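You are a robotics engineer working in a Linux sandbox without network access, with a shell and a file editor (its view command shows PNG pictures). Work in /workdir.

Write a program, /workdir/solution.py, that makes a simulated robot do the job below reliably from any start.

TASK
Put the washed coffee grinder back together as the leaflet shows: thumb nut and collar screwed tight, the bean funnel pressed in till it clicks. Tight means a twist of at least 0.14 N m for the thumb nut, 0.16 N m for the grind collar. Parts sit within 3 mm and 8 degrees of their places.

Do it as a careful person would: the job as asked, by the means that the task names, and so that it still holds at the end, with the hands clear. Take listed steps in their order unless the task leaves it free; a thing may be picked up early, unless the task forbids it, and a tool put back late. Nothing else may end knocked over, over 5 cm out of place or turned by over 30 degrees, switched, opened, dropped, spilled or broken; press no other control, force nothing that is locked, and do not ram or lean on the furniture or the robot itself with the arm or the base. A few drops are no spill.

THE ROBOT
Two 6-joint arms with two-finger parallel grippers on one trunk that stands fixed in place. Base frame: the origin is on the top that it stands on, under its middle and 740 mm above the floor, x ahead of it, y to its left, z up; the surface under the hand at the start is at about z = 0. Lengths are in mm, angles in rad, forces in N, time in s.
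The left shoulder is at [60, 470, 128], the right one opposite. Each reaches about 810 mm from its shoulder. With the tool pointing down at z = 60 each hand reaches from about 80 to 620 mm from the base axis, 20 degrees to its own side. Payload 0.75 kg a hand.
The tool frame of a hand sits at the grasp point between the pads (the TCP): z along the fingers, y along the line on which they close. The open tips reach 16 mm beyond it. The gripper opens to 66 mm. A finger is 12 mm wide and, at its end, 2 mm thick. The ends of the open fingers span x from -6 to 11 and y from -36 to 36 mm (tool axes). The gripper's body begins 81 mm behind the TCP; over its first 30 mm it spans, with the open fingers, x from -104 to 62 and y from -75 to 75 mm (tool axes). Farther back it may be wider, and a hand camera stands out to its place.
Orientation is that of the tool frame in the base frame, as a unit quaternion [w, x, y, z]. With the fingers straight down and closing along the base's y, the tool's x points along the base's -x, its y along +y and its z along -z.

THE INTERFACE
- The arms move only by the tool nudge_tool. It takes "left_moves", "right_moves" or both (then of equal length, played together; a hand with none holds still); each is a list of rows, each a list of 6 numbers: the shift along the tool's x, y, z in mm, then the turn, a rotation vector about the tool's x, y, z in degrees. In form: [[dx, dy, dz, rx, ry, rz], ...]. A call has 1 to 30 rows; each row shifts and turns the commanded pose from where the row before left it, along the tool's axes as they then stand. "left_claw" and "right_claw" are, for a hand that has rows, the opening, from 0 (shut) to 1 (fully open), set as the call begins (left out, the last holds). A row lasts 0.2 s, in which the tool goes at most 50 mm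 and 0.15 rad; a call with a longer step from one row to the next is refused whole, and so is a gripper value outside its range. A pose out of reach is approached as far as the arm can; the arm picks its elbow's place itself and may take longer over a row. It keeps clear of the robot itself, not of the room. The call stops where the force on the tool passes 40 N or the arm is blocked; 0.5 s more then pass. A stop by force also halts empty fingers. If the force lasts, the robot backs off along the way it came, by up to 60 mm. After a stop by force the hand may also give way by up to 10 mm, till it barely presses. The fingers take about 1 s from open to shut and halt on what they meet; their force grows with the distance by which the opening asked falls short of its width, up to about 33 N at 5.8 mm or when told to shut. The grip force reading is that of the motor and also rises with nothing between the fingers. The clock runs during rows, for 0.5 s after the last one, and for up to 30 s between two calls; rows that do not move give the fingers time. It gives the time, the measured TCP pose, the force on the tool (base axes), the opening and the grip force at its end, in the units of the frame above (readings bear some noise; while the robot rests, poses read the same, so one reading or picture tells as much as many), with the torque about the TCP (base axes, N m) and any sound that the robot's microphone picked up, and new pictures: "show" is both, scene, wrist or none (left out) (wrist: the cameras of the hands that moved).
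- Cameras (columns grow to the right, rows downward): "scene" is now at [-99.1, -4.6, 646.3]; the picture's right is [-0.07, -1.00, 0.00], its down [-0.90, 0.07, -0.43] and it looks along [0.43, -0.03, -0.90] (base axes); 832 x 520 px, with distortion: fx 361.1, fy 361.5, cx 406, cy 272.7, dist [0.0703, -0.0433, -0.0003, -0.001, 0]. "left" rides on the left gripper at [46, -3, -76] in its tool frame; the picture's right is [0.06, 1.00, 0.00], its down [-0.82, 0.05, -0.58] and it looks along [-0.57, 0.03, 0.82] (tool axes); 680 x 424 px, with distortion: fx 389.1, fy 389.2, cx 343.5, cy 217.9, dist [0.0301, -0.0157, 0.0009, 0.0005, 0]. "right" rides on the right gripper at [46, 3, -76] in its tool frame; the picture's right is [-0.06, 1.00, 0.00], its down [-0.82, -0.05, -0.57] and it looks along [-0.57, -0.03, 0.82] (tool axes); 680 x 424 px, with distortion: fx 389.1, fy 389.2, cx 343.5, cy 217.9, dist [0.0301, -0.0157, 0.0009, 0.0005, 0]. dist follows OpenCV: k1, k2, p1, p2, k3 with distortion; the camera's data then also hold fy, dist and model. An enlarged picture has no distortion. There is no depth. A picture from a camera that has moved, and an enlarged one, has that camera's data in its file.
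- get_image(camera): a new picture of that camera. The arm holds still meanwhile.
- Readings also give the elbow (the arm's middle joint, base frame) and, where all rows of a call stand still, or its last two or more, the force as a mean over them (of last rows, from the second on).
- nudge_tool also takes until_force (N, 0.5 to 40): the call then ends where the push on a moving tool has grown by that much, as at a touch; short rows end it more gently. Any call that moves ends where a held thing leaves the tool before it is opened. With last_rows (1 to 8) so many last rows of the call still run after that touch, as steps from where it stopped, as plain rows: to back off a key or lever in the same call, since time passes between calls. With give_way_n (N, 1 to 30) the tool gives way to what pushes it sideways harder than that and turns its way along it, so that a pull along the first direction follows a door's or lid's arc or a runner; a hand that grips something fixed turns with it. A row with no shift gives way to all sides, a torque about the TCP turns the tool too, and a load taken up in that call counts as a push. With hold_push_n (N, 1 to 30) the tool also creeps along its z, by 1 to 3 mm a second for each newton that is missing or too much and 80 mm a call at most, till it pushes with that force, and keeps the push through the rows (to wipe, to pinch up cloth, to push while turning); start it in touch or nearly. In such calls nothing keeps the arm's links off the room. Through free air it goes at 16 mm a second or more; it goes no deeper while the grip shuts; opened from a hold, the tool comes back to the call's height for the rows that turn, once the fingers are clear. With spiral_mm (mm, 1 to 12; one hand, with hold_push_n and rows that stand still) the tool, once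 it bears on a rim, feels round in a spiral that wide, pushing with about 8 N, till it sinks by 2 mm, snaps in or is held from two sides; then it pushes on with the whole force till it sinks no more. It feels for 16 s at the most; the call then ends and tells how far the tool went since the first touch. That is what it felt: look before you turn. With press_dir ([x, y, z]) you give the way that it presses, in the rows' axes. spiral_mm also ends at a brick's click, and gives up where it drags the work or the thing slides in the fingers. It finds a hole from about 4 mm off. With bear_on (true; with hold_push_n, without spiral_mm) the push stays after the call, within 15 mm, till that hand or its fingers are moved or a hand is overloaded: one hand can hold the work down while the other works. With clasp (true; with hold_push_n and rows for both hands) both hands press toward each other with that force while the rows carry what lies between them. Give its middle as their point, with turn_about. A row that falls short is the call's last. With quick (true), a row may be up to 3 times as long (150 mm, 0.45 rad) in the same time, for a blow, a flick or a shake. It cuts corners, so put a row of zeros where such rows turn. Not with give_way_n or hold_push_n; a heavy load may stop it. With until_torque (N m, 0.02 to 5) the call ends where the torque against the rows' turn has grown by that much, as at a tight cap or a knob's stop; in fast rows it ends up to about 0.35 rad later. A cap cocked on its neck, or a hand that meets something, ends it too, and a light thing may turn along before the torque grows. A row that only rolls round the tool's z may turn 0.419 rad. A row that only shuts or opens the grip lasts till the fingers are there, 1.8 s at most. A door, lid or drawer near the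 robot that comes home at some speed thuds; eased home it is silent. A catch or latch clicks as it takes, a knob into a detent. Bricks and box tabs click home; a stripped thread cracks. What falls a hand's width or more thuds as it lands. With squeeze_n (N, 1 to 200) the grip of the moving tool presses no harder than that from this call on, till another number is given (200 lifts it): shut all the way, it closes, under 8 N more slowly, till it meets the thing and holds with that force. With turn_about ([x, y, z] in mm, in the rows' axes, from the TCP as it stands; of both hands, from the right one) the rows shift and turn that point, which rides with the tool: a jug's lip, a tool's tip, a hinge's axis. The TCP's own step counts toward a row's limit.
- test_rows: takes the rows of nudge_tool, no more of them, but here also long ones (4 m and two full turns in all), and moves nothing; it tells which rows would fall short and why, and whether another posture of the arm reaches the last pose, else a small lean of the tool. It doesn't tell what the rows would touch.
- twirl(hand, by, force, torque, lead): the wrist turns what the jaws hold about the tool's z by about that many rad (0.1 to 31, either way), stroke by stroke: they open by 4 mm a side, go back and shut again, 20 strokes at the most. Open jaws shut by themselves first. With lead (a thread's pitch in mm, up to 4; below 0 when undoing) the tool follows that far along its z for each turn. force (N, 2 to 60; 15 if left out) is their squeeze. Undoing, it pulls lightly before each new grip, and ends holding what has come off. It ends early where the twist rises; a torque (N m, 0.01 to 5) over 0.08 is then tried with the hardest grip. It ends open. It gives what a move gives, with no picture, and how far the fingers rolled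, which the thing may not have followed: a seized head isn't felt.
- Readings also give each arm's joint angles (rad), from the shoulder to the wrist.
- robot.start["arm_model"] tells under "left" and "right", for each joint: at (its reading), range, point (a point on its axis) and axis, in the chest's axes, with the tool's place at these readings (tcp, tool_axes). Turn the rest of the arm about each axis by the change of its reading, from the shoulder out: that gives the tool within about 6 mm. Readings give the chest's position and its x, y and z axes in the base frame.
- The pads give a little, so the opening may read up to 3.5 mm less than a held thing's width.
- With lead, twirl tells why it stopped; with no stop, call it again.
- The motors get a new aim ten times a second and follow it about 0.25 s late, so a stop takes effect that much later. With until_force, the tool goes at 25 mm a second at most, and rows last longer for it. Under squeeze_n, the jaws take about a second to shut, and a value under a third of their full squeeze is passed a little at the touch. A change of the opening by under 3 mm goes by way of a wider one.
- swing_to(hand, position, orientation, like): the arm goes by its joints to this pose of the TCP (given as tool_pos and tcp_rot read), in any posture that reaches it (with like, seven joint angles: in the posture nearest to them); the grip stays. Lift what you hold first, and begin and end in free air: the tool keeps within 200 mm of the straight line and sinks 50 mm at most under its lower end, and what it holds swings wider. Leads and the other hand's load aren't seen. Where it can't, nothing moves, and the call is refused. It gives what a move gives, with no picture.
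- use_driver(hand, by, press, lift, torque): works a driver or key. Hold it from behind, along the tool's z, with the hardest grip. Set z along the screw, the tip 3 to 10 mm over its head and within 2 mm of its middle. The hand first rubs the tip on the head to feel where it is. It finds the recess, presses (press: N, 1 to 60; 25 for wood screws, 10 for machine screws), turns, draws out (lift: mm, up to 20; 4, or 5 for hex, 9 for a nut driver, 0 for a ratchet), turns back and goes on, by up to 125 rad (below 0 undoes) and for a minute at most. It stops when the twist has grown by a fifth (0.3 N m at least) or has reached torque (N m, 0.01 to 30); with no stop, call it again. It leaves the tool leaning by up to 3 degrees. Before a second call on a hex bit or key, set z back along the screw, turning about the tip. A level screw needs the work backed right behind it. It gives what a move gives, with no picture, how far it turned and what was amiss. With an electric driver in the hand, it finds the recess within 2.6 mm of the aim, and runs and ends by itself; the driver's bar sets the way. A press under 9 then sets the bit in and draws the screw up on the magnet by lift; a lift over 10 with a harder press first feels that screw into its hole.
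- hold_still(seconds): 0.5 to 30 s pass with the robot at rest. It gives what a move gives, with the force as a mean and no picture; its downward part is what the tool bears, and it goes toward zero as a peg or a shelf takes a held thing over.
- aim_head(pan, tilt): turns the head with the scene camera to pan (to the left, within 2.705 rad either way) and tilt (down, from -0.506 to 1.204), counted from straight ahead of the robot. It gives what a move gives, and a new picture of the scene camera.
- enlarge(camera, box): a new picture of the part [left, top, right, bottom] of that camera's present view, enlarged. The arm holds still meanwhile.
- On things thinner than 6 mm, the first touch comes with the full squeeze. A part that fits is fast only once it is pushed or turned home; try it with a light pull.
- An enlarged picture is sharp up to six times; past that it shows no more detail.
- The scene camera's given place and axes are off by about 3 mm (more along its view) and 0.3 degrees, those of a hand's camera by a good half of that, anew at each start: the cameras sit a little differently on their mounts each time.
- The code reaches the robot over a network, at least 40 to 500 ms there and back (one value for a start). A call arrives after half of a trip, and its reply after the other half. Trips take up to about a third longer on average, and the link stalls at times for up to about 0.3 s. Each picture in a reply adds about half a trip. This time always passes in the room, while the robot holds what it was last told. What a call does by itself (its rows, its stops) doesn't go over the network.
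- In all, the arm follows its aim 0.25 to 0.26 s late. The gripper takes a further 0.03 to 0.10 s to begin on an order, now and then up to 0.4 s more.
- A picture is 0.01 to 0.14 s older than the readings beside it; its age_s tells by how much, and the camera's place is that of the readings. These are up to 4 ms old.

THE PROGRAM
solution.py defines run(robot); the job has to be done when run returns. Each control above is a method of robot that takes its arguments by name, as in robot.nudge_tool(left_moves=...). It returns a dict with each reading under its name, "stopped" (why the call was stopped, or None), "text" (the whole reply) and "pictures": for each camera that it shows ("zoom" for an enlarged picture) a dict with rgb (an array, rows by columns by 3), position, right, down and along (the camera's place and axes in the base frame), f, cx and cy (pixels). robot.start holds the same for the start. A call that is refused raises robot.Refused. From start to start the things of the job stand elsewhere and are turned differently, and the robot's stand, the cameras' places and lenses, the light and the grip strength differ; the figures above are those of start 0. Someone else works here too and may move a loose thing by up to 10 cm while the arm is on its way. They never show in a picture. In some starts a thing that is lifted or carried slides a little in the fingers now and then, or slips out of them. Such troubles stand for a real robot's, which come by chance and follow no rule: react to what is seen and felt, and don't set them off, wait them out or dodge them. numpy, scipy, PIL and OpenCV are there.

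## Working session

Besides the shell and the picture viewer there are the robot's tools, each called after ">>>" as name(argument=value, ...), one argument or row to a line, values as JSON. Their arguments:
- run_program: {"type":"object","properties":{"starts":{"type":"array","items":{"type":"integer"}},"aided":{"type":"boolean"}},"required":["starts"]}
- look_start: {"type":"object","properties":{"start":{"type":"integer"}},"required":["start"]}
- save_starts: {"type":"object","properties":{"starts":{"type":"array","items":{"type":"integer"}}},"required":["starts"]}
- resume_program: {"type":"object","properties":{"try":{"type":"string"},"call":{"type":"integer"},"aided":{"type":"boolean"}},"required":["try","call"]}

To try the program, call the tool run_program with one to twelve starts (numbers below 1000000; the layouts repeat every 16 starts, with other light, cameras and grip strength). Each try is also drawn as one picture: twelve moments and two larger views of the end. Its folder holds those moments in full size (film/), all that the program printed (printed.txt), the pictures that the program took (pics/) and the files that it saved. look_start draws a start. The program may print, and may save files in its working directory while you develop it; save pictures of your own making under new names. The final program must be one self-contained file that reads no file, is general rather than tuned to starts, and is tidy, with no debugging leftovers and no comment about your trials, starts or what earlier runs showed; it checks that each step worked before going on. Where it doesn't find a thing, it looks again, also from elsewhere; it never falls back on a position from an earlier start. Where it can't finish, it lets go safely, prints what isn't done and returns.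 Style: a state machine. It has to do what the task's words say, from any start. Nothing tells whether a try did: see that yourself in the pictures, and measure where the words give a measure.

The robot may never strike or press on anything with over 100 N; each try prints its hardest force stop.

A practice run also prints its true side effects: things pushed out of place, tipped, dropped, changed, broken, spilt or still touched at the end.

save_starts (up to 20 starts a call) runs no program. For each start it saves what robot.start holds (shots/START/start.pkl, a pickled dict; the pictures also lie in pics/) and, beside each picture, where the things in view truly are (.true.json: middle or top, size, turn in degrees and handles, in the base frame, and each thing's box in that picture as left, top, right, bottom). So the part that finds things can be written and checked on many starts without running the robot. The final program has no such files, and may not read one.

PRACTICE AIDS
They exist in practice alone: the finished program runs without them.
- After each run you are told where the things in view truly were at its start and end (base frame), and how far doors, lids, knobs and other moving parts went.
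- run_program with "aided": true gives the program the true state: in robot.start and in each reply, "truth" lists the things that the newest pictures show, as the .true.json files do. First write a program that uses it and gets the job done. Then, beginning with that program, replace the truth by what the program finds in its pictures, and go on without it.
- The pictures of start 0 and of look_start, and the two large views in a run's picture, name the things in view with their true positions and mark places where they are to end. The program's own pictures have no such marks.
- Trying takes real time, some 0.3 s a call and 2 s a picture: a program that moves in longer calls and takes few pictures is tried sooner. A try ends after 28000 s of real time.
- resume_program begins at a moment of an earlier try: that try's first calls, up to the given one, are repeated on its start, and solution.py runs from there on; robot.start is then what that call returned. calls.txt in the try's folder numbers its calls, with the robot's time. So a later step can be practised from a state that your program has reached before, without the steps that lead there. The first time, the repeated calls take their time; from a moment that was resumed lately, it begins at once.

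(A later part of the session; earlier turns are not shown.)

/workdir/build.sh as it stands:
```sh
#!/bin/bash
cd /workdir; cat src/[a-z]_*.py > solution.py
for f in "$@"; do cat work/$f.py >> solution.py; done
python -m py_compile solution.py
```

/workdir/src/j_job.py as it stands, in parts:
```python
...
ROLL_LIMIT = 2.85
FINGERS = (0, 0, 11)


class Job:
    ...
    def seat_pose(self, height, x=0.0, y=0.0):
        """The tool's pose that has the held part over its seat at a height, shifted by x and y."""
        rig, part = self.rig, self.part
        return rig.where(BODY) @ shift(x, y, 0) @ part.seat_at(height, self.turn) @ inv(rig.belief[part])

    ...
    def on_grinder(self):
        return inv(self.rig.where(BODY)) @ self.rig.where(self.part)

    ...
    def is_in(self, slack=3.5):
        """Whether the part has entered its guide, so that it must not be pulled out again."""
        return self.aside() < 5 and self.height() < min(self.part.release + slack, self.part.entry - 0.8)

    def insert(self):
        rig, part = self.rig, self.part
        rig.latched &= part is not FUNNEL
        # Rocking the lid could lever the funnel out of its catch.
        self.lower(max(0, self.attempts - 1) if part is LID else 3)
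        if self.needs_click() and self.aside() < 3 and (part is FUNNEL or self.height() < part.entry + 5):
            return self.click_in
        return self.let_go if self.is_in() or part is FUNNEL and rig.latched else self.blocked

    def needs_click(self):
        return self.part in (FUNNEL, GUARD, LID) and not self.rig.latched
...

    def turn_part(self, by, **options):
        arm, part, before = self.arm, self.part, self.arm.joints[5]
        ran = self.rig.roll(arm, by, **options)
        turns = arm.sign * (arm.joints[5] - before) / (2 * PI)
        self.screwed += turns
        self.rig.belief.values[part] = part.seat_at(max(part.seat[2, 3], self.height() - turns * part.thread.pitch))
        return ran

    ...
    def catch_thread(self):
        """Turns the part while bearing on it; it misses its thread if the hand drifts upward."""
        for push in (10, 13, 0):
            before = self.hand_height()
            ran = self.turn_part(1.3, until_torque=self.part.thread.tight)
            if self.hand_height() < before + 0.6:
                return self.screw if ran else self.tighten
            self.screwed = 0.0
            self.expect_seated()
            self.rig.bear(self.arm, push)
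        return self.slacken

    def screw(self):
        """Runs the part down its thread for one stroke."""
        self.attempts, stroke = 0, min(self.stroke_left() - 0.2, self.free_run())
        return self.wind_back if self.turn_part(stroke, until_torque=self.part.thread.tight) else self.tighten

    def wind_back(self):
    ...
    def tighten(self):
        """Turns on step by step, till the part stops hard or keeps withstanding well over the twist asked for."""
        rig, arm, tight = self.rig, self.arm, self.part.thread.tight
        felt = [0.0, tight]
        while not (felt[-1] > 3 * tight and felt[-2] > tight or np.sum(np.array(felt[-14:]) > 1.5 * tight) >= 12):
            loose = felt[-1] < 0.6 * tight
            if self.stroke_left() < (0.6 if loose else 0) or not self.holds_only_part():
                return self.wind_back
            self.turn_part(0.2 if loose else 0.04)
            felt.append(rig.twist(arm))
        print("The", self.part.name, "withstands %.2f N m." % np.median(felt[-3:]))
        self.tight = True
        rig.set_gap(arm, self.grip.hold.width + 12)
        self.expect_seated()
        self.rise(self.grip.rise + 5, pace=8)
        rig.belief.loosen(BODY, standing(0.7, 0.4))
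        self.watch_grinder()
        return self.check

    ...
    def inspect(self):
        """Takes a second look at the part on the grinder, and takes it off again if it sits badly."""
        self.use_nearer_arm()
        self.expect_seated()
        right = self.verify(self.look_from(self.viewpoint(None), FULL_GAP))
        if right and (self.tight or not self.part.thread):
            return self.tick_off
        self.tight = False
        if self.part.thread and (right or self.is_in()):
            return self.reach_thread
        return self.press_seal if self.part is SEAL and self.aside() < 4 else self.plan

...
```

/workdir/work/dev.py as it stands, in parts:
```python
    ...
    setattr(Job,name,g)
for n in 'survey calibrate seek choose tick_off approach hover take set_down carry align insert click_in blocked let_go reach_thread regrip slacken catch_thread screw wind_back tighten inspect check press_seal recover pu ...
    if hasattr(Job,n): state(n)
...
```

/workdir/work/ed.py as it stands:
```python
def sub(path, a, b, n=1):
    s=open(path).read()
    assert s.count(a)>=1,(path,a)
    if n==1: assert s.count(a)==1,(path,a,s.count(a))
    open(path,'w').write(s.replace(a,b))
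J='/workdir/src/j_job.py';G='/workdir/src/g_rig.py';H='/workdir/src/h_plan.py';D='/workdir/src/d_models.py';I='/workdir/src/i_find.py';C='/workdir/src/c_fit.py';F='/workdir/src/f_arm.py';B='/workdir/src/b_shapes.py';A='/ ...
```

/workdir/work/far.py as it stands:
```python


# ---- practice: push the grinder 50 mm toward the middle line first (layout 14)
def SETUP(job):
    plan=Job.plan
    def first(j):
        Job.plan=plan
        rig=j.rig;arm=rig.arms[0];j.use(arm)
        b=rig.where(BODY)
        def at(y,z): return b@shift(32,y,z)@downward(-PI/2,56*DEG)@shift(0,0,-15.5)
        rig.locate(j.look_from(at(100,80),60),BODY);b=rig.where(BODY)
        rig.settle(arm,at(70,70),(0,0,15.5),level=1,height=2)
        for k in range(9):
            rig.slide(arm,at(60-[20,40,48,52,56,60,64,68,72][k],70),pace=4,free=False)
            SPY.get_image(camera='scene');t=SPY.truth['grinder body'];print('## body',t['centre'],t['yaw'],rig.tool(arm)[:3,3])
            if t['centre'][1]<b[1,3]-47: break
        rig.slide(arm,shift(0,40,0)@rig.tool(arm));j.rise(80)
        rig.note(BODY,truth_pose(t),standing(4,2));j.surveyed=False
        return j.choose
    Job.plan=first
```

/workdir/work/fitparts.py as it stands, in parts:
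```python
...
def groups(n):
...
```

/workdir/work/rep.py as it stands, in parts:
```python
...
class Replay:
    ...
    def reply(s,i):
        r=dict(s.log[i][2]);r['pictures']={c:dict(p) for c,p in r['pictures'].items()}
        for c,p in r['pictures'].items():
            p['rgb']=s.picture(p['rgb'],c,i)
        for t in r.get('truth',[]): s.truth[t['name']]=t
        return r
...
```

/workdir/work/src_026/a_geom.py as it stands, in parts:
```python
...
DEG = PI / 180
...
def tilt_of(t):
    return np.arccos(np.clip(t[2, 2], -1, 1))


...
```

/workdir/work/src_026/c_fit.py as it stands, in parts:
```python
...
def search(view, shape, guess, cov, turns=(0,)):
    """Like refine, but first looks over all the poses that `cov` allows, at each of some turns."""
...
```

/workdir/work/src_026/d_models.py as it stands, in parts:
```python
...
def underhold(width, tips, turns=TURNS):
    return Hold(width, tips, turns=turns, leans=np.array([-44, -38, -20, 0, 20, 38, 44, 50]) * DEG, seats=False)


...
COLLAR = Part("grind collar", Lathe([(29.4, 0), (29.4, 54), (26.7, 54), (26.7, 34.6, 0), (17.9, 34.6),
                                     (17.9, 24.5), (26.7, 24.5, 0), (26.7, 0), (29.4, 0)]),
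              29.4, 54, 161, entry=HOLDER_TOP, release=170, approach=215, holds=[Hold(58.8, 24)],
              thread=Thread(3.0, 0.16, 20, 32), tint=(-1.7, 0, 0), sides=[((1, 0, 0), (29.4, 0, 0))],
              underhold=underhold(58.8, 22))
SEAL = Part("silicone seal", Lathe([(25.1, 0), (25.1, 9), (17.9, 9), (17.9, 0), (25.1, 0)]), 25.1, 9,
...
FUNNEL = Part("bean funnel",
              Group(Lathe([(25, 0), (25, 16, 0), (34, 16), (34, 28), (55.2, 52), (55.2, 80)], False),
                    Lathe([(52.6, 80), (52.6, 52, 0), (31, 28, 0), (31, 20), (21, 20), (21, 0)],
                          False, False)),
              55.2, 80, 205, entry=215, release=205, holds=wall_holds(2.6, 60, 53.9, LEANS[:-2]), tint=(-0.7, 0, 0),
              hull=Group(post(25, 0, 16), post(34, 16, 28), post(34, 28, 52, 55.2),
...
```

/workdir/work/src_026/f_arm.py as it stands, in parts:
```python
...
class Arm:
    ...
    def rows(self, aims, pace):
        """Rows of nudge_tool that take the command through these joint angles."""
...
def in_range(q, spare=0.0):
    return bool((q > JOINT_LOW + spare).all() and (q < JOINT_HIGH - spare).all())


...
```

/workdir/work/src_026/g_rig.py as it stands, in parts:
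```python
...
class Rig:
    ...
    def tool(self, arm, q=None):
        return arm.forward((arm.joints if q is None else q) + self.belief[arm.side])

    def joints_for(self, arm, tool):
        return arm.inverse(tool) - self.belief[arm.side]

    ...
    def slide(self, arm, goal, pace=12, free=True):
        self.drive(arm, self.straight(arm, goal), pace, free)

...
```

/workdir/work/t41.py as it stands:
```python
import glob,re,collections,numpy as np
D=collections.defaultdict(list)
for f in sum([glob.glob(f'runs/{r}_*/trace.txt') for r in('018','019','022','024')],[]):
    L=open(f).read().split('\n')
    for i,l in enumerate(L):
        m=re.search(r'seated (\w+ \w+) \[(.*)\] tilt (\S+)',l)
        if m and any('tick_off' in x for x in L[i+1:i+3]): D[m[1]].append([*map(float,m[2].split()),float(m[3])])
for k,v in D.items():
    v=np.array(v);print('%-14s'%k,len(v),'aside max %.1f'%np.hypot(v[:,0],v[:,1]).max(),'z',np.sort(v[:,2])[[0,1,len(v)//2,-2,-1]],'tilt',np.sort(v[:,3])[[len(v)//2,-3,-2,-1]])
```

```bash
cd /workdir && awk '/===== grind collar/,/TROUBLE/' runs/027_start14/trace.txt | grep -v "fit\|push" | tail -70 | cut -c1-150;  awk '/===== thumb nut/,/===== ring burr/' runs/027_start14/trace.txt | grep -v "fit\|push" | tail -75 | cut -c1-140
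```

```text
#354 704s ===== grind collar left at [445.9 263.9   0. ] tilt 0 lean 32 skew [0. 0. 0.] rest None
#354 704s -- approach
#355 707s    gap 66.0 -> 66.0 0.0 z 228.4
#357 711s -- hover
#359 714s -- take
#364 722s    bear 0 z 41.1 F [1.3, -0.6, -1.4] M [0.11, 0.16, 0.13] gap 66.0
#365 723s    gap 0 -> 57.4 33.1 z 41.1
#367 726s -- carry
#369 733s -- align
#371 734s    sighted [ -3.4  -3.  214.5] doubt 3.63
#371 734s    TRUTH grind collar [-3.1 -3.2] [214.0, 269.0] yaw 148.0 tilt 0 | body [380.0, -6.0, 99.0] -88.0 0
#375 741s    sighted [  0.1   1.8 184.8] doubt 0.94
#375 741s    TRUTH grind collar [-0.1  0.8] [185.0, 239.0] yaw 148.0 tilt 0 | body [380.0, -6.0, 99.0] -88.0 0
#383 754s    aligned [  0.1   0.9 183.4]
#383 754s -- insert
#385 757s -- let_go
#386 758s    bear 0 z 211.7 F [-4.1, 5.6, -3.6] M [-0.16, -0.26, -0.01] gap 57.4
#387 759s    gap 68.8 -> 66.0 0.1 z 211.8
#388 762s -- reach_thread
#390 768s    gap 66.0 -> 66.0 0.0 z 303.6
#395 780s    seated grind collar [-0.   0.  10.4] tilt 0.1
#395 780s    TRUTH grind collar [-0.1 -0.2] [170.0, 224.0] yaw 148.0 tilt 0 | body [380.0, -6.0, 99.0] -88.0 0
#395 780s -- regrip
#397 783s    bear 0 z 220.4 F [-7.1, -9.2, -5.9] M [0.06, -0.14, -0.03] gap 66.0
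#398 784s    gap 0 -> 59.8 18.3 z 220.3
#399 786s    bear 7 z 220.3 F [8.5, 12.1, 11.6] M [-0.29, 0.16, 0.0] gap 59.6
#399 786s -- catch_thread
#400 788s    !! {'stopped': 'stopped in row 4 (right hand): the torque grew by the amount asked; the commanded pose is now the measured one'}
#400 788s    roll -1.99 False tilt 18.4 z 218.1 screwed 0.00 twist -0.09 gap 59.2
#400 788s -- tighten
#401 789s    roll -1.96 True tilt 18.3 z 218.1 screwed 0.14 twist -0.00 gap 59.2
#402 791s    roll -1.79 True tilt 18.1 z 217.7 screwed 0.14 twist 0.36 gap 58.9
#403 792s    roll -1.76 True tilt 17.9 z 217.7 screwed 0.17 twist 0.36 gap 58.9
#404 793s    roll -1.72 True tilt 17.8 z 217.8 screwed 0.17 twist 0.35 gap 58.8
#405 795s    roll -1.69 True tilt 17.8 z 217.7 screwed 0.18 twist 0.49 gap 58.8
#406 796s    gap 70.8 -> 66.0 0.0 z 218.4
#408 799s -- check
#409 801s TROUBLE check the grind collar does not sit right
#258 540s    gap 0 -> 22.8 32.8 z 210.2
#259 541s    bear 2.0 z 210.2 F [-2.5, -4.2, 0.3] M [-0.17, -0.18, -0.07] gap 22.8
#259 541s -- screw
#260 545s    roll 2.64 True tilt 16.4 z 213.9 screwed 2.42 twist 0.05 gap 22.6
#260 545s -- wind_back
#261 546s    gap 37 -> 37.4 0.1 z 213.9
#262 550s    roll -2.85 True tilt 16.1 z 207.2 screwed 3.29 twist -0.01 gap 37.4
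#262 550s -- regrip
#264 553s    gap 0 -> 22.8 33.0 z 209.1
#265 554s    bear 2.0 z 209.0 F [8.7, 12.4, 10.5] M [-0.39, 0.12, -0.04] gap 22.8
#265 554s -- screw
#266 559s    roll 2.65 True tilt 16.6 z 212.6 screwed 3.29 twist 0.01 gap 22.6
#266 559s -- wind_back
#267 560s    gap 37 -> 37.4 0.0 z 212.6
#268 564s    roll -2.85 True tilt 15.8 z 208.5 screwed 4.17 twist -0.02 gap 37.4
#268 564s -- regrip
#269 565s    gap 0 -> 22.8 33.1 z 208.6
#270 566s    bear 2.0 z 208.6 F [0.9, 2.6, 0.0] M [-0.2, -0.01, -0.08] gap 22.8
#270 566s -- screw
#271 571s    roll 2.64 True tilt 16.0 z 211.6 screwed 4.17 twist 0.05 gap 22.6
#271 571s -- wind_back
#272 572s    gap 37 -> 37.4 0.1 z 209.0
#273 576s    roll -2.85 True tilt 15.7 z 205.7 screwed 5.04 twist -0.00 gap 37.4
#273 576s -- regrip
#275 579s    gap 0 -> 22.8 32.7 z 208.1
#276 580s    bear 2.0 z 208.1 F [-5.4, -6.7, 0.5] M [0.01, -0.18, -0.02] gap 22.8
#276 580s -- screw
#277 584s    roll 0.62 True tilt 15.8 z 210.4 screwed 5.04 twist 0.10 gap 23.2
#277 584s -- wind_back
#278 585s    gap 37 -> 37.1 0.1 z 213.1
#279 588s    roll -2.85 True tilt 16.0 z 208.1 screwed 5.60 twist -0.00 gap 37.1
#279 588s -- regrip
#280 589s    gap 0 -> 24.4 32.1 z 208.0
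#281 590s    bear 2.0 z 208.2 F [-7.0, -9.2, -0.3] M [0.05, -0.27, -0.02] gap 24.4
#281 590s -- tighten
#282 591s    roll -2.84 True tilt 16.1 z 208.2 screwed 5.60 twist 0.19 gap 24.4
#283 592s    roll -2.79 True tilt 16.2 z 208.2 screwed 5.60 twist 0.15 gap 24.5
#284 594s    roll -2.76 True tilt 16.4 z 208.4 screwed 5.61 twist 0.15 gap 24.6
#285 595s    roll -2.72 True tilt 16.3 z 208.5 screwed 5.61 twist 0.15 gap 24.6
#286 596s    roll -2.67 True tilt 16.4 z 208.5 screwed 5.62 twist 0.08 gap 24.5
#287 597s    roll -2.48 True tilt 16.3 z 208.7 screwed 5.63 twist 0.12 gap 24.5
#288 599s    roll -2.43 True tilt 16.2 z 208.8 screwed 5.66 twist 0.08 gap 24.2
#289 600s    roll -2.23 True tilt 16.3 z 209.1 screwed 5.66 twist 0.10 gap 23.9
#290 601s    roll -2.19 True tilt 16.2 z 209.3 screwed 5.70 twist 0.10 gap 23.9
#291 602s    roll -2.15 True tilt 16.2 z 209.3 screwed 5.70 twist 0.16 gap 23.8
#292 604s    roll -2.11 True tilt 16.4 z 209.3 screwed 5.71 twist 0.12 gap 23.8
#293 605s    roll -2.07 True tilt 16.4 z 209.6 screwed 5.72 twist 0.08 gap 23.8
#294 606s    roll -1.87 True tilt 16.2 z 209.4 screwed 5.72 twist 0.10 gap 23.9
#295 608s    roll -1.83 True tilt 16.1 z 209.4 screwed 5.75 twist 0.07 gap 23.9
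#296 609s    roll -1.63 True tilt 15.9 z 209.7 screwed 5.76 twist 0.11 gap 23.9
#297 610s    roll -1.59 True tilt 15.8 z 209.7 screwed 5.79 twist 0.11 gap 23.8
#298 612s    roll -1.54 True tilt 15.7 z 209.8 screwed 5.80 twist 0.07 gap 23.8
#299 613s    roll -1.36 True tilt 15.6 z 209.5 screwed 5.81 twist 0.18 gap 23.8
#300 614s    roll -1.31 True tilt 15.4 z 209.7 screwed 5.84 twist 0.15 gap 23.6
#301 615s    roll -1.28 True tilt 15.4 z 209.7 screwed 5.84 twist 0.13 gap 23.5
#302 617s    roll -1.24 True tilt 15.6 z 209.7 screwed 5.85 twist 0.19 gap 23.6
#303 618s    roll -1.20 True tilt 15.5 z 209.9 screwed 5.85 twist 0.20 gap 23.5
#304 619s    roll -1.16 True tilt 15.6 z 209.8 screwed 5.86 twist 0.20 gap 23.5
#305 620s    roll -1.12 True tilt 15.6 z 209.9 screwed 5.87 twist 0.20 gap 23.5
#306 622s    roll -1.09 True tilt 15.6 z 210.0 screwed 5.87 twist 0.23 gap 23.5
#307 623s    roll -1.04 True tilt 15.6 z 210.0 screwed 5.88 twist 0.26 gap 23.4
#308 624s    roll -1.01 True tilt 15.7 z 210.0 screwed 5.89 twist 0.25 gap 23.4
#309 626s    roll -0.97 True tilt 15.6 z 210.2 screwed 5.89 twist 0.27 gap 23.4
#310 627s    roll -0.93 True tilt 15.8 z 210.0 screwed 5.90 twist 0.27 gap 23.3
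#311 628s    roll -0.89 True tilt 15.9 z 210.2 screwed 5.90 twist 0.32 gap 23.3
#312 629s    roll -0.85 True tilt 15.9 z 210.4 screwed 5.91 twist 0.32 gap 23.3
#313 631s    roll -0.82 True tilt 15.9 z 210.5 screwed 5.92 twist 0.41 gap 23.3
#314 632s    roll -0.78 True tilt 15.9 z 210.6 screwed 5.92 twist 0.43 gap 23.4
#315 633s    gap 37 -> 37.4 0.1 z 211.1
#317 636s -- check
#318 637s    seated thumb nut [0.  0.  0.4] tilt 0.1
#318 637s    TRUTH thumb nut [-0.1 -0.2] [186.0, 200.0] yaw 125.0 tilt 0 | body [380.0, -6.0, 99.0] -88.0 0
#318 637s -- tick_off
#318 637s -- choose
#319 643s ===== ring burr left at [293.4 256.   -0. ] tilt 0 lean 32 skew [0. 0. 0.] rest None
```

```bash
cd /workdir && awk '/^#409 801s TROUBLE/,/xxx/' runs/027_start14/trace.txt | grep -v "fit\|push" | head -70 | cut -c1-150; echo; awk '/===== grind collar/,/===== silicone/' runs/027_start62/trace.txt | grep  "TRUTH\|seated\|TROUBLE\|False" | cut -c1-150;  awk '/===== grind collar/,/===== silicone/' runs/027_start46/trace.txt | grep  "TRUTH\|seated\|TROUBLE\|False" | cut -c1-150
```

```text
#409 801s TROUBLE check the grind collar does not sit right
#409 801s    TRUTH grind collar [-0.1 -0.2] [170.0, 224.0] yaw 102.0 tilt 0 | body [380.0, -6.0, 99.0] -88.0 0
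#409 801s -- recover
#410 802s    gap 66.8 -> 66.0 0.0 z 282.3
#411 806s -- choose
#411 806s -- survey
#419 812s    missing [] True
#419 812s -- calibrate
#419 812s -- seek
#419 812s -- choose
#419 812s -- inspect
#421 825s    seated grind collar [-0.8 -0.8  9.7] tilt 0.1
#421 825s    TRUTH grind collar [-0.1 -0.2] [170.0, 224.0] yaw 102.0 tilt 0 | body [380.0, -6.0, 99.0] -88.0 0
#421 825s -- reach_thread
#424 836s    seated grind collar [ 0.1 -0.2 10.8] tilt 0.1
#424 836s    TRUTH grind collar [-0.1 -0.2] [170.0, 224.0] yaw 102.0 tilt 0 | body [380.0, -6.0, 99.0] -88.0 0
#424 836s -- regrip
#427 841s    gap 0 -> 59.8 18.3 z 218.6
#428 842s    bear 4.0 z 218.8 F [7.0, 7.5, 7.3] M [-0.24, 0.18, 0.0] gap 59.8
#428 842s -- screw
#429 844s    !! {'stopped': 'stopped in row 3 (right hand): the torque grew by the amount asked; the commanded pose is now the measured one'}
#429 844s    roll -1.92 False tilt 17.8 z 217.7 screwed 0.18 twist -0.02 gap 58.1
#429 844s -- tighten
#430 845s    roll -1.89 True tilt 17.8 z 217.6 screwed 0.33 twist 0.02 gap 58.1
#431 847s    roll -1.71 True tilt 17.4 z 216.7 screwed 0.34 twist 0.26 gap 57.4
#432 848s    roll -1.69 True tilt 17.4 z 216.7 screwed 0.36 twist 0.39 gap 57.4
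#433 850s    roll -1.63 True tilt 17.2 z 216.9 screwed 0.37 twist 0.25 gap 57.4
#434 851s    roll -1.61 True tilt 17.1 z 216.9 screwed 0.38 twist 0.35 gap 57.4
#435 852s    roll -1.57 True tilt 16.9 z 217.3 screwed 0.38 twist 0.31 gap 57.4
#436 853s    roll -1.55 True tilt 16.9 z 217.2 screwed 0.39 twist 0.60 gap 57.4
#437 854s    gap 70.8 -> 66.0 0.0 z 218.0
#439 858s -- check
#440 860s TROUBLE check the grind collar does not sit right
#440 860s    TRUTH grind collar [ 4.9 -6.2] [158.0, 232.0] yaw 51.0 tilt 18 | body [380.0, -6.0, 99.0] -88.0 0
#440 860s -- recover
#441 861s    gap 66.8 -> 66.0 0.1 z 282.4
#442 864s -- choose
#442 864s -- survey
#450 870s    missing [] True
#450 870s -- calibrate
#450 870s -- seek
#450 870s -- choose
#450 870s -- inspect
#452 885s    seated grind collar [ 1.4 -0.8  8. ] tilt 13.3
#452 885s    TRUTH grind collar [ 4.9 -6.2] [158.0, 232.0] yaw 51.0 tilt 18 | body [380.0, -6.0, 99.0] -88.0 0
#452 885s -- reach_thread
#455 894s TROUBLE reach_thread the grind collar is not on its thread
#455 894s    TRUTH grind collar [ 4.9 -6.2] [158.0, 232.0] yaw 51.0 tilt 18 | body [380.0, -6.0, 99.0] -88.0 0
#455 894s -- recover
#456 896s    gap 66.8 -> 66.0 0.0 z 254.7
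#457 899s -- choose
#457 899s -- survey
#465 907s    missing [] True
#465 907s -- calibrate
#465 907s -- seek
#465 907s -- choose
#465 907s -- inspect
#467 920s    seated grind collar [ 0.8 -1.2  7.7] tilt 15.4
#467 920s    TRUTH grind collar [ 4.9 -6.2] [158.0, 232.0] yaw 51.0 tilt 18 | body [380.0, -6.0, 99.0] -88.0 0
#467 920s -- reach_thread
#469 926s TROUBLE reach_thread the grind collar is not on its thread
#469 926s    TRUTH grind collar [ 4.9 -6.2] [158.0, 232.0] yaw 51.0 tilt 18 | body [380.0, -6.0, 99.0] -88.0 0
#469 926s -- recover
#470 928s    gap 66.8 -> 66.0 0.1 z 260.0
#471 932s -- choose
#471 932s -- survey
#479 940s    missing [] True
#479 940s -- calibrate
#479 940s -- seek
#479 940s -- choose

#343 706s    TRUTH grind collar [-2.1 -4.2] [213.0, 267.0] yaw 148.0 tilt 0 | body [379.0, -5.0, 99.0] -88.0 0
#347 711s    TRUTH grind collar [ 0.9 -1.2] [184.0, 238.0] yaw 148.0 tilt 0 | body [379.0, -5.0, 99.0] -88.0 0
#360 741s    seated grind collar [ 0.1 -0.  10.4] tilt 0.1
#360 741s    TRUTH grind collar [-0.1 -0.2] [170.0, 224.0] yaw 148.0 tilt 0 | body [379.0, -5.0, 99.0] -88.0 0
#367 750s    roll -2.64 False tilt 17.5 z 216.5 screwed 0.00 twist -0.07 gap 60.1
#384 772s TROUBLE check the grind collar does not sit right
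#384 772s    TRUTH grind collar [-0.1 -0.2] [170.0, 224.0] yaw 116.0 tilt 0 | body [379.0, -5.0, 99.0] -88.0 0
#396 795s    seated grind collar [-0.7 -0.5  9.2] tilt 0.1
#396 795s    TRUTH grind collar [-0.1 -0.2] [170.0, 224.0] yaw 116.0 tilt 0 | body [379.0, -5.0, 99.0] -88.0 0
#400 807s    seated grind collar [-0.2 -0.2  9.5] tilt 0.1
#400 807s    TRUTH grind collar [-0.1 -0.2] [170.0, 224.0] yaw 116.0 tilt 0 | body [379.0, -5.0, 99.0] -88.0 0
#404 812s    roll -2.31 False tilt 17.2 z 215.7 screwed 0.11 twist 0.03 gap 61.7
#457 882s TROUBLE check the grind collar does not sit right
#457 882s    TRUTH grind collar [-0.1 -0.2] [168.0, 222.0] yaw -93.0 tilt 0 | body [379.0, -5.0, 99.0] -88.0 0
#469 904s    seated grind collar [-1.  -0.4  7.7] tilt 0.1
#469 904s    TRUTH grind collar [-0.1 -0.2] [168.0, 222.0] yaw -93.0 tilt 0 | body [379.0, -5.0, 99.0] -88.0 0
#475 918s    seated grind collar [-0.3 -0.2  7.8] tilt 0.1
#475 918s    TRUTH grind collar [-0.1 -0.2] [168.0, 222.0] yaw -93.0 tilt 0 | body [379.0, -5.0, 99.0] -88.0 0
#482 928s    roll -2.65 False tilt 16.8 z 211.2 screwed 0.68 twist -0.03 gap 59.8
#499 950s TROUBLE check the grind collar does not sit right
#499 950s    TRUTH grind collar [-0.1 -0.2] [168.0, 222.0] yaw -130.0 tilt 0 | body [379.0, -5.0, 99.0] -88.0 0
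#511 972s    seated grind collar [-0.6 -0.8  7.3] tilt 0.2
#511 972s    TRUTH grind collar [-0.1 -0.2] [168.0, 222.0] yaw -130.0 tilt 0 | body [379.0, -5.0, 99.0] -88.0 0
#513 979s    seated grind collar [-0.2 -0.4  7.7] tilt 0.3
#513 979s    TRUTH grind collar [-0.1 -0.2] [168.0, 222.0] yaw -130.0 tilt 0 | body [379.0, -5.0, 99.0] -88.0 0
#519 988s    roll -2.54 False tilt 17.1 z 215.7 screwed 0.79 twist -0.02 gap 60.5
#570 1054s TROUBLE check the grind collar does not sit right
#570 1054s    TRUTH grind collar [-0.1 -0.2] [166.0, 220.0] yaw 36.0 tilt 0 | body [378.0, -5.0, 99.0] -88.0 0
#582 1075s    seated grind collar [-0.5 -0.5  5.6] tilt 0.2
#582 1075s    TRUTH grind collar [-0.1 -0.2] [166.0, 220.0] yaw 36.0 tilt 0 | body [378.0, -5.0, 99.0] -88.0 0
#586 1086s    seated grind collar [-0.1 -0.3  6. ] tilt 0.2
#586 1086s    TRUTH grind collar [-0.1 -0.2] [166.0, 220.0] yaw 36.0 tilt 0 | body [378.0, -5.0, 99.0] -88.0 0
#590 1091s    roll -2.66 False tilt 16.9 z 211.8 screwed 1.31 twist -0.04 gap 60.1
#608 1114s TROUBLE check the grind collar does not sit right
#608 1114s    TRUTH grind collar [-0.1 -0.2] [166.0, 220.0] yaw 2.0 tilt 0 | body [378.0, -5.0, 99.0] -88.0 0
#620 1137s    seated grind collar [-0.  -0.8  5.4] tilt 0.2
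#620 1137s    TRUTH grind collar [-0.1 -0.2] [166.0, 220.0] yaw 2.0 tilt 0 | body [378.0, -5.0, 99.0] -88.0 0
#623 1145s    seated grind collar [ 0.  -0.3  5.9] tilt 0.1
#623 1145s    TRUTH grind collar [-0.1 -0.2] [166.0, 220.0] yaw 2.0 tilt 0 | body [378.0, -5.0, 99.0] -88.0 0
#627 1151s    roll -2.50 False tilt 17.7 z 212.8 screwed 1.42 twist 0.06 gap 61.1
#680 1221s    seated grind collar [ 0.1 -0.1  2.8] tilt 0.1
#680 1221s    TRUTH grind collar [-0.1 -0.2] [164.0, 218.0] yaw 165.0 tilt 0 | body [378.0, -5.0, 99.0] -88.0 0
#370 744s    TRUTH grind collar [-3.1 -1.2] [216.0, 271.0] yaw 148.0 tilt 0 | body [380.0, -8.0, 99.0] -88.0 0
#376 754s    TRUTH grind collar [ 1.9 -1.2] [182.0, 237.0] yaw 148.0 tilt 1 | body [380.0, -8.0, 99.0] -88.0 0
#388 782s    seated grind collar [-0.   0.  10.4] tilt 0.2
#388 782s    TRUTH grind collar [-0.1  0.8] [170.0, 224.0] yaw 149.0 tilt 0 | body [380.0, -8.0, 99.0] -88.0 0
#396 795s    roll -2.65 False tilt 17.4 z 217.3 screwed 0.00 twist -0.07 gap 60.1
#415 821s TROUBLE check the grind collar does not sit right
#415 821s    TRUTH grind collar [-0.1  0.8] [170.0, 224.0] yaw 111.0 tilt 0 | body [380.0, -8.0, 99.0] -88.0 0
#427 846s    seated grind collar [-0.6 -0.8  9.3] tilt 0.1
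#427 846s    TRUTH grind collar [-0.1  0.8] [170.0, 224.0] yaw 111.0 tilt 0 | body [380.0, -8.0, 99.0] -88.0 0
#432 859s    seated grind collar [ 0.3 -0.3 10.5] tilt 0.2
#432 859s    TRUTH grind collar [-0.1  0.8] [170.0, 224.0] yaw 111.0 tilt 0 | body [380.0, -8.0, 99.0] -88.0 0
#438 868s    roll -2.42 False tilt 17.3 z 215.9 screwed 0.12 twist 0.01 gap 61.2
#494 944s TROUBLE check the grind collar does not sit right
#494 944s    TRUTH grind collar [-0.1  0.8] [168.0, 222.0] yaw -95.0 tilt 0 | body [380.0, -8.0, 99.0] -88.0 0
#506 968s    seated grind collar [-1.  -0.4  7.7] tilt 0.3
#506 968s    TRUTH grind collar [-0.1  0.8] [168.0, 222.0] yaw -95.0 tilt 0 | body [380.0, -8.0, 99.0] -88.0 0
#514 985s    seated grind collar [ 0.2 -0.2  8.7] tilt 0.1
#514 985s    TRUTH grind collar [-0.1  0.8] [168.0, 222.0] yaw -95.0 tilt 0 | body [380.0, -8.0, 99.0] -88.0 0
#521 995s    roll -2.61 False tilt 16.7 z 214.7 screwed 0.69 twist -0.02 gap 60.5
#582 1079s TROUBLE check the grind collar does not sit right
#582 1079s    TRUTH grind collar [-0.1 -0.2] [166.0, 220.0] yaw 62.0 tilt 0 | body [380.0, -8.0, 99.0] -88.0 0
#594 1103s    seated grind collar [ 0.4 -0.1  5.3] tilt 0.3
#594 1103s    TRUTH grind collar [-0.1 -0.2] [166.0, 220.0] yaw 62.0 tilt 0 | body [380.0, -8.0, 99.0] -88.0 0
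#597 1112s    seated grind collar [ 0.2 -0.4  6.1] tilt 0.3
#597 1112s    TRUTH grind collar [-0.1 -0.2] [166.0, 220.0] yaw 62.0 tilt 0 | body [380.0, -8.0, 99.0] -88.0 0
#604 1122s    roll -2.69 False tilt 16.2 z 211.1 screwed 1.27 twist -0.06 gap 59.3
#622 1147s TROUBLE check the grind collar does not sit right
#622 1147s    TRUTH grind collar [-0.1 -0.2] [166.0, 220.0] yaw 26.0 tilt 0 | body [380.0, -8.0, 99.0] -88.0 0
#634 1171s    seated grind collar [-0.3 -0.6  5.2] tilt 0.2
#634 1171s    TRUTH grind collar [-0.1 -0.2] [166.0, 220.0] yaw 26.0 tilt 0 | body [380.0, -8.0, 99.0] -88.0 0
#638 1181s    seated grind collar [-0.2 -0.4  5.9] tilt 0.3
#638 1181s    TRUTH grind collar [-0.1 -0.2] [166.0, 220.0] yaw 26.0 tilt 0 | body [380.0, -8.0, 99.0] -88.0 0
#655 1213s    roll -2.59 False tilt 15.7 z 207.2 screwed 2.25 twist -0.05 gap 60.1
#748 1341s    seated grind collar [-0.1  0.1  1.2] tilt 0.3
#748 1341s    TRUTH grind collar [-0.1 -0.2] [161.0, 215.0] yaw 148.0 tilt 0 | body [380.0, -8.0, 99.0] -88.0 0
```

View /workdir/runs/027_start14/film.png

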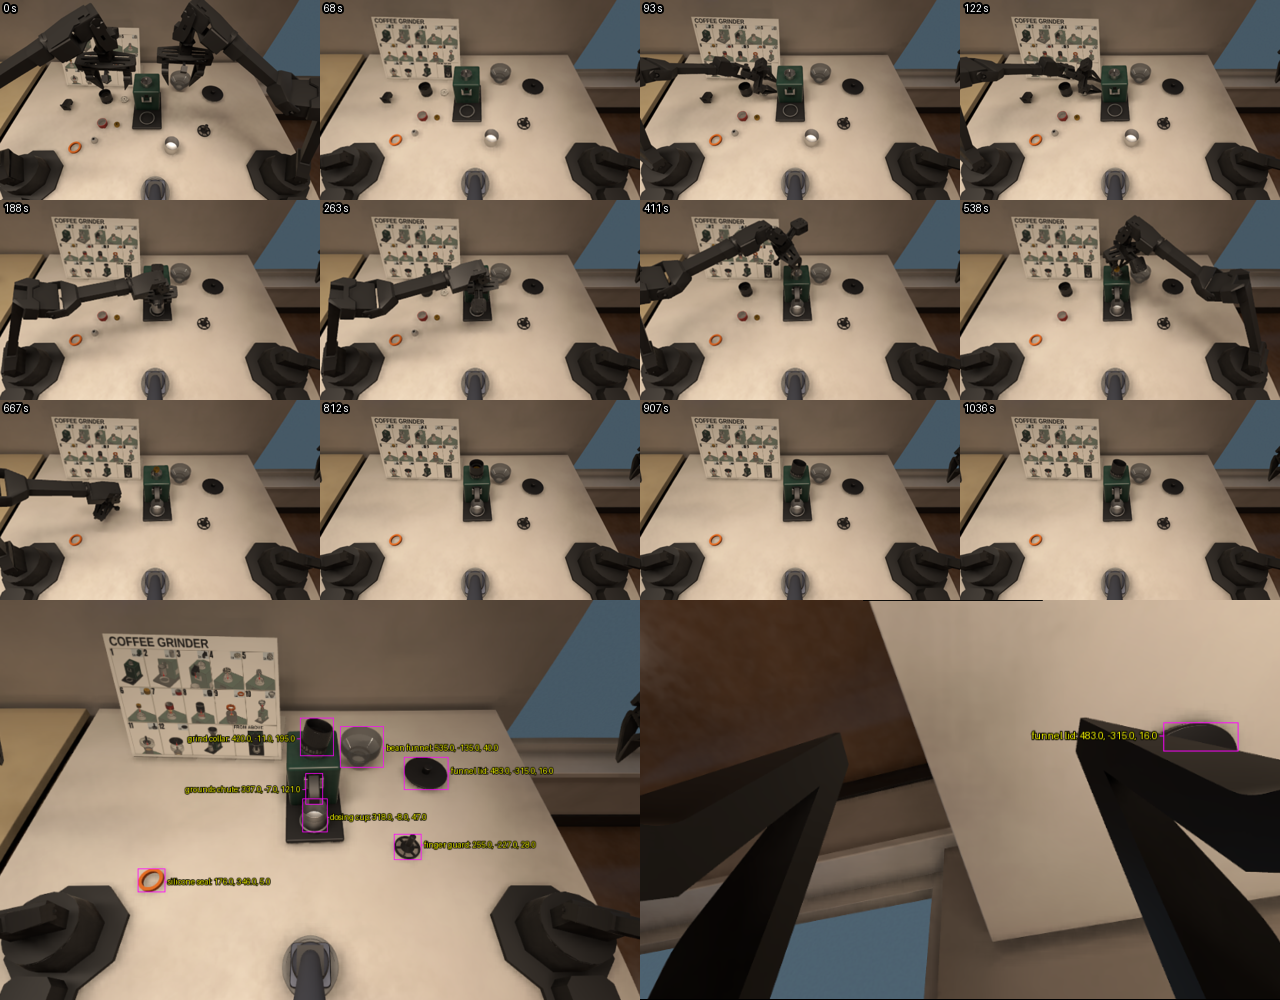

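```bash
cd /workdir && cat > work/t49.py <<'E'
import glob,re,sys,numpy as np
for f in sorted(glob.glob('/workdir/runs/%s*/trace.txt'%sys.argv[1])):
    part=None;on=False;rows=[]
    for l in open(f):
        m=re.search(r'===== (\w+ \w+)',l)
        if m: part=m.group(1)
        if '-- ' in l: on='-- tighten' in l
        m=re.search(r'roll (\S+) .*tilt (\S+) .*screwed (\S+) twist (\S+) gap (\S+)',l)
        if on and m and part==sys.argv[2]: rows.append(tuple(map(float,m.groups())))
    a=np.array(rows)
    if not len(a) or a[:,1].mean()<float(sys.argv[3]): continue
    print(f.split('/')[-2],'tilt %.0f'%a[:,1].mean(),'last',' '.join('%d'%round(100*t) for t in a[-30:,3]))
    a=a[:-13]
    print('   by roll',' '.join('%.1f:%d/%d'%(r,100*np.median(a[k,3]),100*a[k,3].max()) for r in np.arange(-2.75,3,.5) for k in [np.abs(a[:,0]-r)<.25] if k.any()))
E
python work/t49.py 027 'grind collar' 0; python work/t49.py 027 'thumb nut' 0;  python work/t49.py 02[24] 'grind collar' 4; python work/t49.py 01[89] 'grind collar' 4; python work/t41.py | head -40
```

```text
027_start14 tilt 18 last 0 36 36 35 49 2 26 39 25 35 31 60
   by roll 
027_start46 tilt 16 last 22 24 20 25 23 25 20 25 20 19 16 16 15 16 16 15 20 20 21 20 24 32 33 37 37 40 35 38 43 51
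   by roll -2.8:28/33 -2.2:26/33 -1.8:19/25 -1.2:7/14 -0.8:3/10 -0.2:14/22 0.2:24/28 0.8:27/35 1.2:19/25 1.8:20/20
027_start62 tilt 17 last 19 15 13 12 11 9 6 0 3 -5 3 9 13 20 20 19 28 31 31 24 26 28 28 29 25 31 32 34 23 34
   by roll -2.8:27/32 -2.2:28/35 -1.8:16/23 -1.2:6/10 -0.8:1/4 -0.2:15/24 0.2:26/34 0.8:32/36
027_start78 tilt 18 last 17 29 28 29 32 33 36 32 32 31 33 30 30 18 29 23 23 30 27 31 32 26 27 27 27 24 28 24 25 24
   by roll -2.8:28/36 -2.2:30/36
027_start14 tilt 16 last 15 8 12 8 10 10 16 12 8 10 7 11 11 7 18 15 13 19 20 20 20 23 26 25 27 27 32 32 41 43
   by roll -2.8:15/19 -2.2:10/16 -1.8:10/11 -1.2:15/18
027_start46 tilt 15 last 12 12 9 12 10 12 8 12 8 11 9 7 12 5 10 17 18 17 20 19 26 26 23 29 27 29 32 41 39 42
   by roll -2.8:12/13 -2.2:11/12 -1.8:10/12 -1.2:17/18
027_start62 tilt 16 last -1 2 32 41 33 34 36 40 43
   by roll 
027_start78 tilt 16 last 24 9 12 11 18 12 16 21 26 23 25 27 29 31 31 32 30 38 34
   by roll -2.8:12/18 -2.2:12/24
022_start78 tilt 8 last 11 11 8 12 11 14 12 8 14 12 6 8 8 5 5 7 7 18 22 21 21 30 34 36 38 38 55
   by roll 1.8:8/8 2.2:12/14 2.8:11/12
022_start80 tilt 5 last 11 10 15 13 7 10 9 9 -1 5 8 4 6 4 8 6 6 18 23 25 27 37 32 31 39 36 39
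   by roll -2.8:11/15 -2.2:9/10 -1.8:6/8 -1.2:4/6
024_start84 tilt 8 last 9 17 10 17 14 10 14 16 13 12 11 13 11 11 9 13 8 5 4 2 9 23 26 27 34 32 35 36 33 58
   by roll 1.8:10/13 2.2:11/16 2.8:14/17
024_start93 tilt 5 last 11 10 11 10 13 13 14 10 9 13 12 14 8 8 5 9 3 5 3 8 27 29 32 33 31 40 34 43
   by roll -2.8:11/14 -2.2:12/14 -1.8:6/8
024_start94 tilt 8 last 16 13 9 14 9 12 10 8 6 5 7 7 10 6 8 8 14 11 11 9 20 23 27 33 36 32 37 41 42 46
   by roll 0.2:11/14 0.8:8/10 1.2:7/7 1.8:9/12 2.2:13/16 2.8:14/16
024_start96 tilt 7 last 9 12 11 14 7 8 4 6 4 4 6 3 18 19 21 27 28 27 34 35 31 48
   by roll -2.8:11/14 -2.2:6/8 -1.8:5/6
018_start48 tilt 6 last 15 13 11 12 14 6 12 10 9 4 10 9 6 6 3 3 9 15 11 14 24 27 26 24 32 35 29 38 36 43
   by roll -2.8:12/15 -2.2:9/12 -1.8:9/10 -1.2:3/6 -0.8:9/9
018_start52 tilt 8 last 4 12 14 8 16 10 15 6 8 9 9 12 11 7 5 6 2 7 14 15 23 22 29 26 24 28 34 36 34 53
   by roll -2.2:4/5 -1.8:5/12 -1.2:10/15 -0.8:12/16 -0.2:15/19 0.2:8/13 0.8:3/3 1.2:6/8 1.8:10/13 2.2:11/17 2.8:14/16
018_start56 tilt 4 last 6 6 3 9 9 8 7 5 5 5 16 14 17 21 25 27 29 34 35 39 38 52
   by roll -2.8:6/6 -2.2:9/9 -1.8:7/8 -1.2:5/5
019_start61 tilt 5 last 6 10 11 8 8 9 6 5 7 9 7 4 16 18 21 19 30 31 29 39 37 36 45 46
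   by roll -2.8:9/11 -2.2:8/9 -1.8:6/7 -1.2:8/9
019_start62 tilt 8 last 13 18 14 17 11 14 5 17 11 9 5 12 11 6 9 5 7 7 5 13 19 18 25 28 25 29 35 35 34 55
   by roll -2.2:3/5 -1.8:6/6 -1.2:9/11 -0.8:12/15 -0.2:14/19 0.2:8/11 0.8:7/9 1.2:6/7 1.8:8/12 2.2:13/17 2.8:13/18
019_start64 tilt 7 last 5 12 11 11 9 11 12 10 8 10 7 9 7 3 7 6 3 4 16 11 19 19 29 33 34 38 30 36 38 40
   by roll -2.8:11/12 -2.2:7/12 -1.8:5/9 -1.2:5/7 -0.8:7/7 -0.2:10/14 0.2:15/19 0.8:10/14 1.2:8/10 1.8:6/8 2.2:5/6
019_start68 tilt 8 last 17 11 15 10 14 16 9 14 12 9 10 15 7 11 9 6 9 11 13 16 19 22 24 30 30 26 31 36 34 39
   by roll -2.2:6/10 -1.8:6/7 -1.2:12/16 -0.8:14/18 -0.2:16/19 0.2:7/14 0.8:4/12 1.2:8/15 1.8:9/15 2.2:13/18 2.8:16/21
dosing cup     48 aside max 1.9 z [-0.6 -0.2  0.2  0.6  0.8] tilt [0.2 0.5 0.6 0.8]
grounds chute  48 aside max 1.4 z [-0.8 -0.7 -0.4  0.2  0.3] tilt [0.7 2.6 2.7 2.9]
sweeper wheel  48 aside max 1.0 z [0.1 0.1 0.4 1.5 1.6] tilt [0.3 0.5 0.5 0.5]
cone burr      48 aside max 0.5 z [-0.3 -0.2 -0.   2.   2.1] tilt [0.1 0.9 1.  1.3]
thumb nut      47 aside max 0.6 z [-0.4 -0.3  0.3  2.2  2.5] tilt [0.2 2.2 2.2 2.5]
ring burr      47 aside max 1.5 z [-2.8 -1.3  0.2  0.6  1.2] tilt [0.3 0.6 0.8 1. ]
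grind collar   47 aside max 1.5 z [0.4 0.6 0.9 1.8 1.8] tilt [0.3 0.5 0.5 0.5]
silicone seal  47 aside max 2.1 z [-1.4 -0.3  0.2  0.9  1.3] tilt [0.2 1.2 2.5 3.2]
bean funnel    47 aside max 0.2 z [-0.4 -0.4 -0.   0.3  0.3] tilt [0.1 0.2 0.2 0.3]
finger guard   47 aside max 1.8 z [-1.3 -1.2 -0.1  0.9  1. ] tilt [0.2 0.6 0.7 0.9]
funnel lid     47 aside max 1.2 z [-0.7 -0.6  0.1  1.   2.8] tilt [0.2 0.4 0.5 4. ]
```

```bash
cd /workdir/work && cat > e3.py <<'E'
from ed import *
sub(J,'''        return self.let_go if self.is_in() or part is FUNNEL and rig.latched else self.blocked

''','''        if part is COLLAR and self.is_in():
            return self.start_thread
        return self.let_go if self.is_in() or part is FUNNEL and rig.latched else self.blocked

    def start_thread(self):
        """Turns the collar onto its thread with the whole arm, so that a leaning wrist cannot cock it later."""
        rig, arm, height = self.rig, self.arm, self.part.release - 7
        rig.slide(arm, self.seat_pose(height), pace=4, free=False)
        self.turn -= 0.5
        if in_range(rig.joints_for(arm, self.seat_pose(height))):
            rig.slide(arm, self.seat_pose(height), pace=4, free=False)
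        return self.let_go

''')
sub(J,'''    def turn_part(self, by, **options):
''','''    def drag(self):
        """The twist that the fingers of a leaning hand lose by sliding up and down on the part."""
        squeeze = self.rig.reply[self.arm.side + "_gripper_force"]
        return PAD_FRICTION * squeeze * self.grip.hold.width / 1000 * np.sin(tilt_of(self.rig.tool(self.arm)))

    def turn_part(self, by, **options):
''')
sub(J,"ran = self.turn_part(1.3, until_torque=self.part.thread.tight)","ran = self.turn_part(1.3, until_torque=self.part.thread.tight + self.drag())")
sub(J,'''        return self.wind_back if self.turn_part(stroke, until_torque=self.part.thread.tight) else self.tighten
''','''        ran = self.turn_part(stroke, until_torque=self.part.thread.tight + self.drag())
        return self.wind_back if ran else self.tighten
''')
sub(J,'''        felt = [0.0, tight]
        while not (felt[-1] > 3 * tight and felt[-2] > tight or np.sum(np.array(felt[-14:]) > 1.5 * tight) >= 12):
''','''        felt, firm = [0.0, tight], 1.5 * tight + self.drag()
        while not (felt[-1] > 3 * tight and felt[-2] > tight or sum(twist > firm for twist in felt[-14:]) >= 12):
''')
sub(J,'''        if self.part.thread and (right or self.is_in()):
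''','''        if self.part.thread and (right or self.is_in() and tilt_of(self.on_grinder()) < 8 * DEG):
''')
sub(J,'''FINGERS = (0, 0, 11)
''','''FINGERS = (0, 0, 11)
PAD_FRICTION = 0.65
''')
sub(D,'''              underhold=underhold(58.8, 22))''','''              underhold=underhold(58.8, 22), leeway=2.3)''')
E
python e3.py; sed -i "s/ click_in blocked / click_in start_thread blocked /" dev.py; grep -c start_thread dev.py; sed -i 's/\[20,40,48,52,56,60,64,68,72\]/[20,40,50,56,62,66,70,74,78]/' far.py; cd ..; ./build.sh dev far
```

```text
1
```

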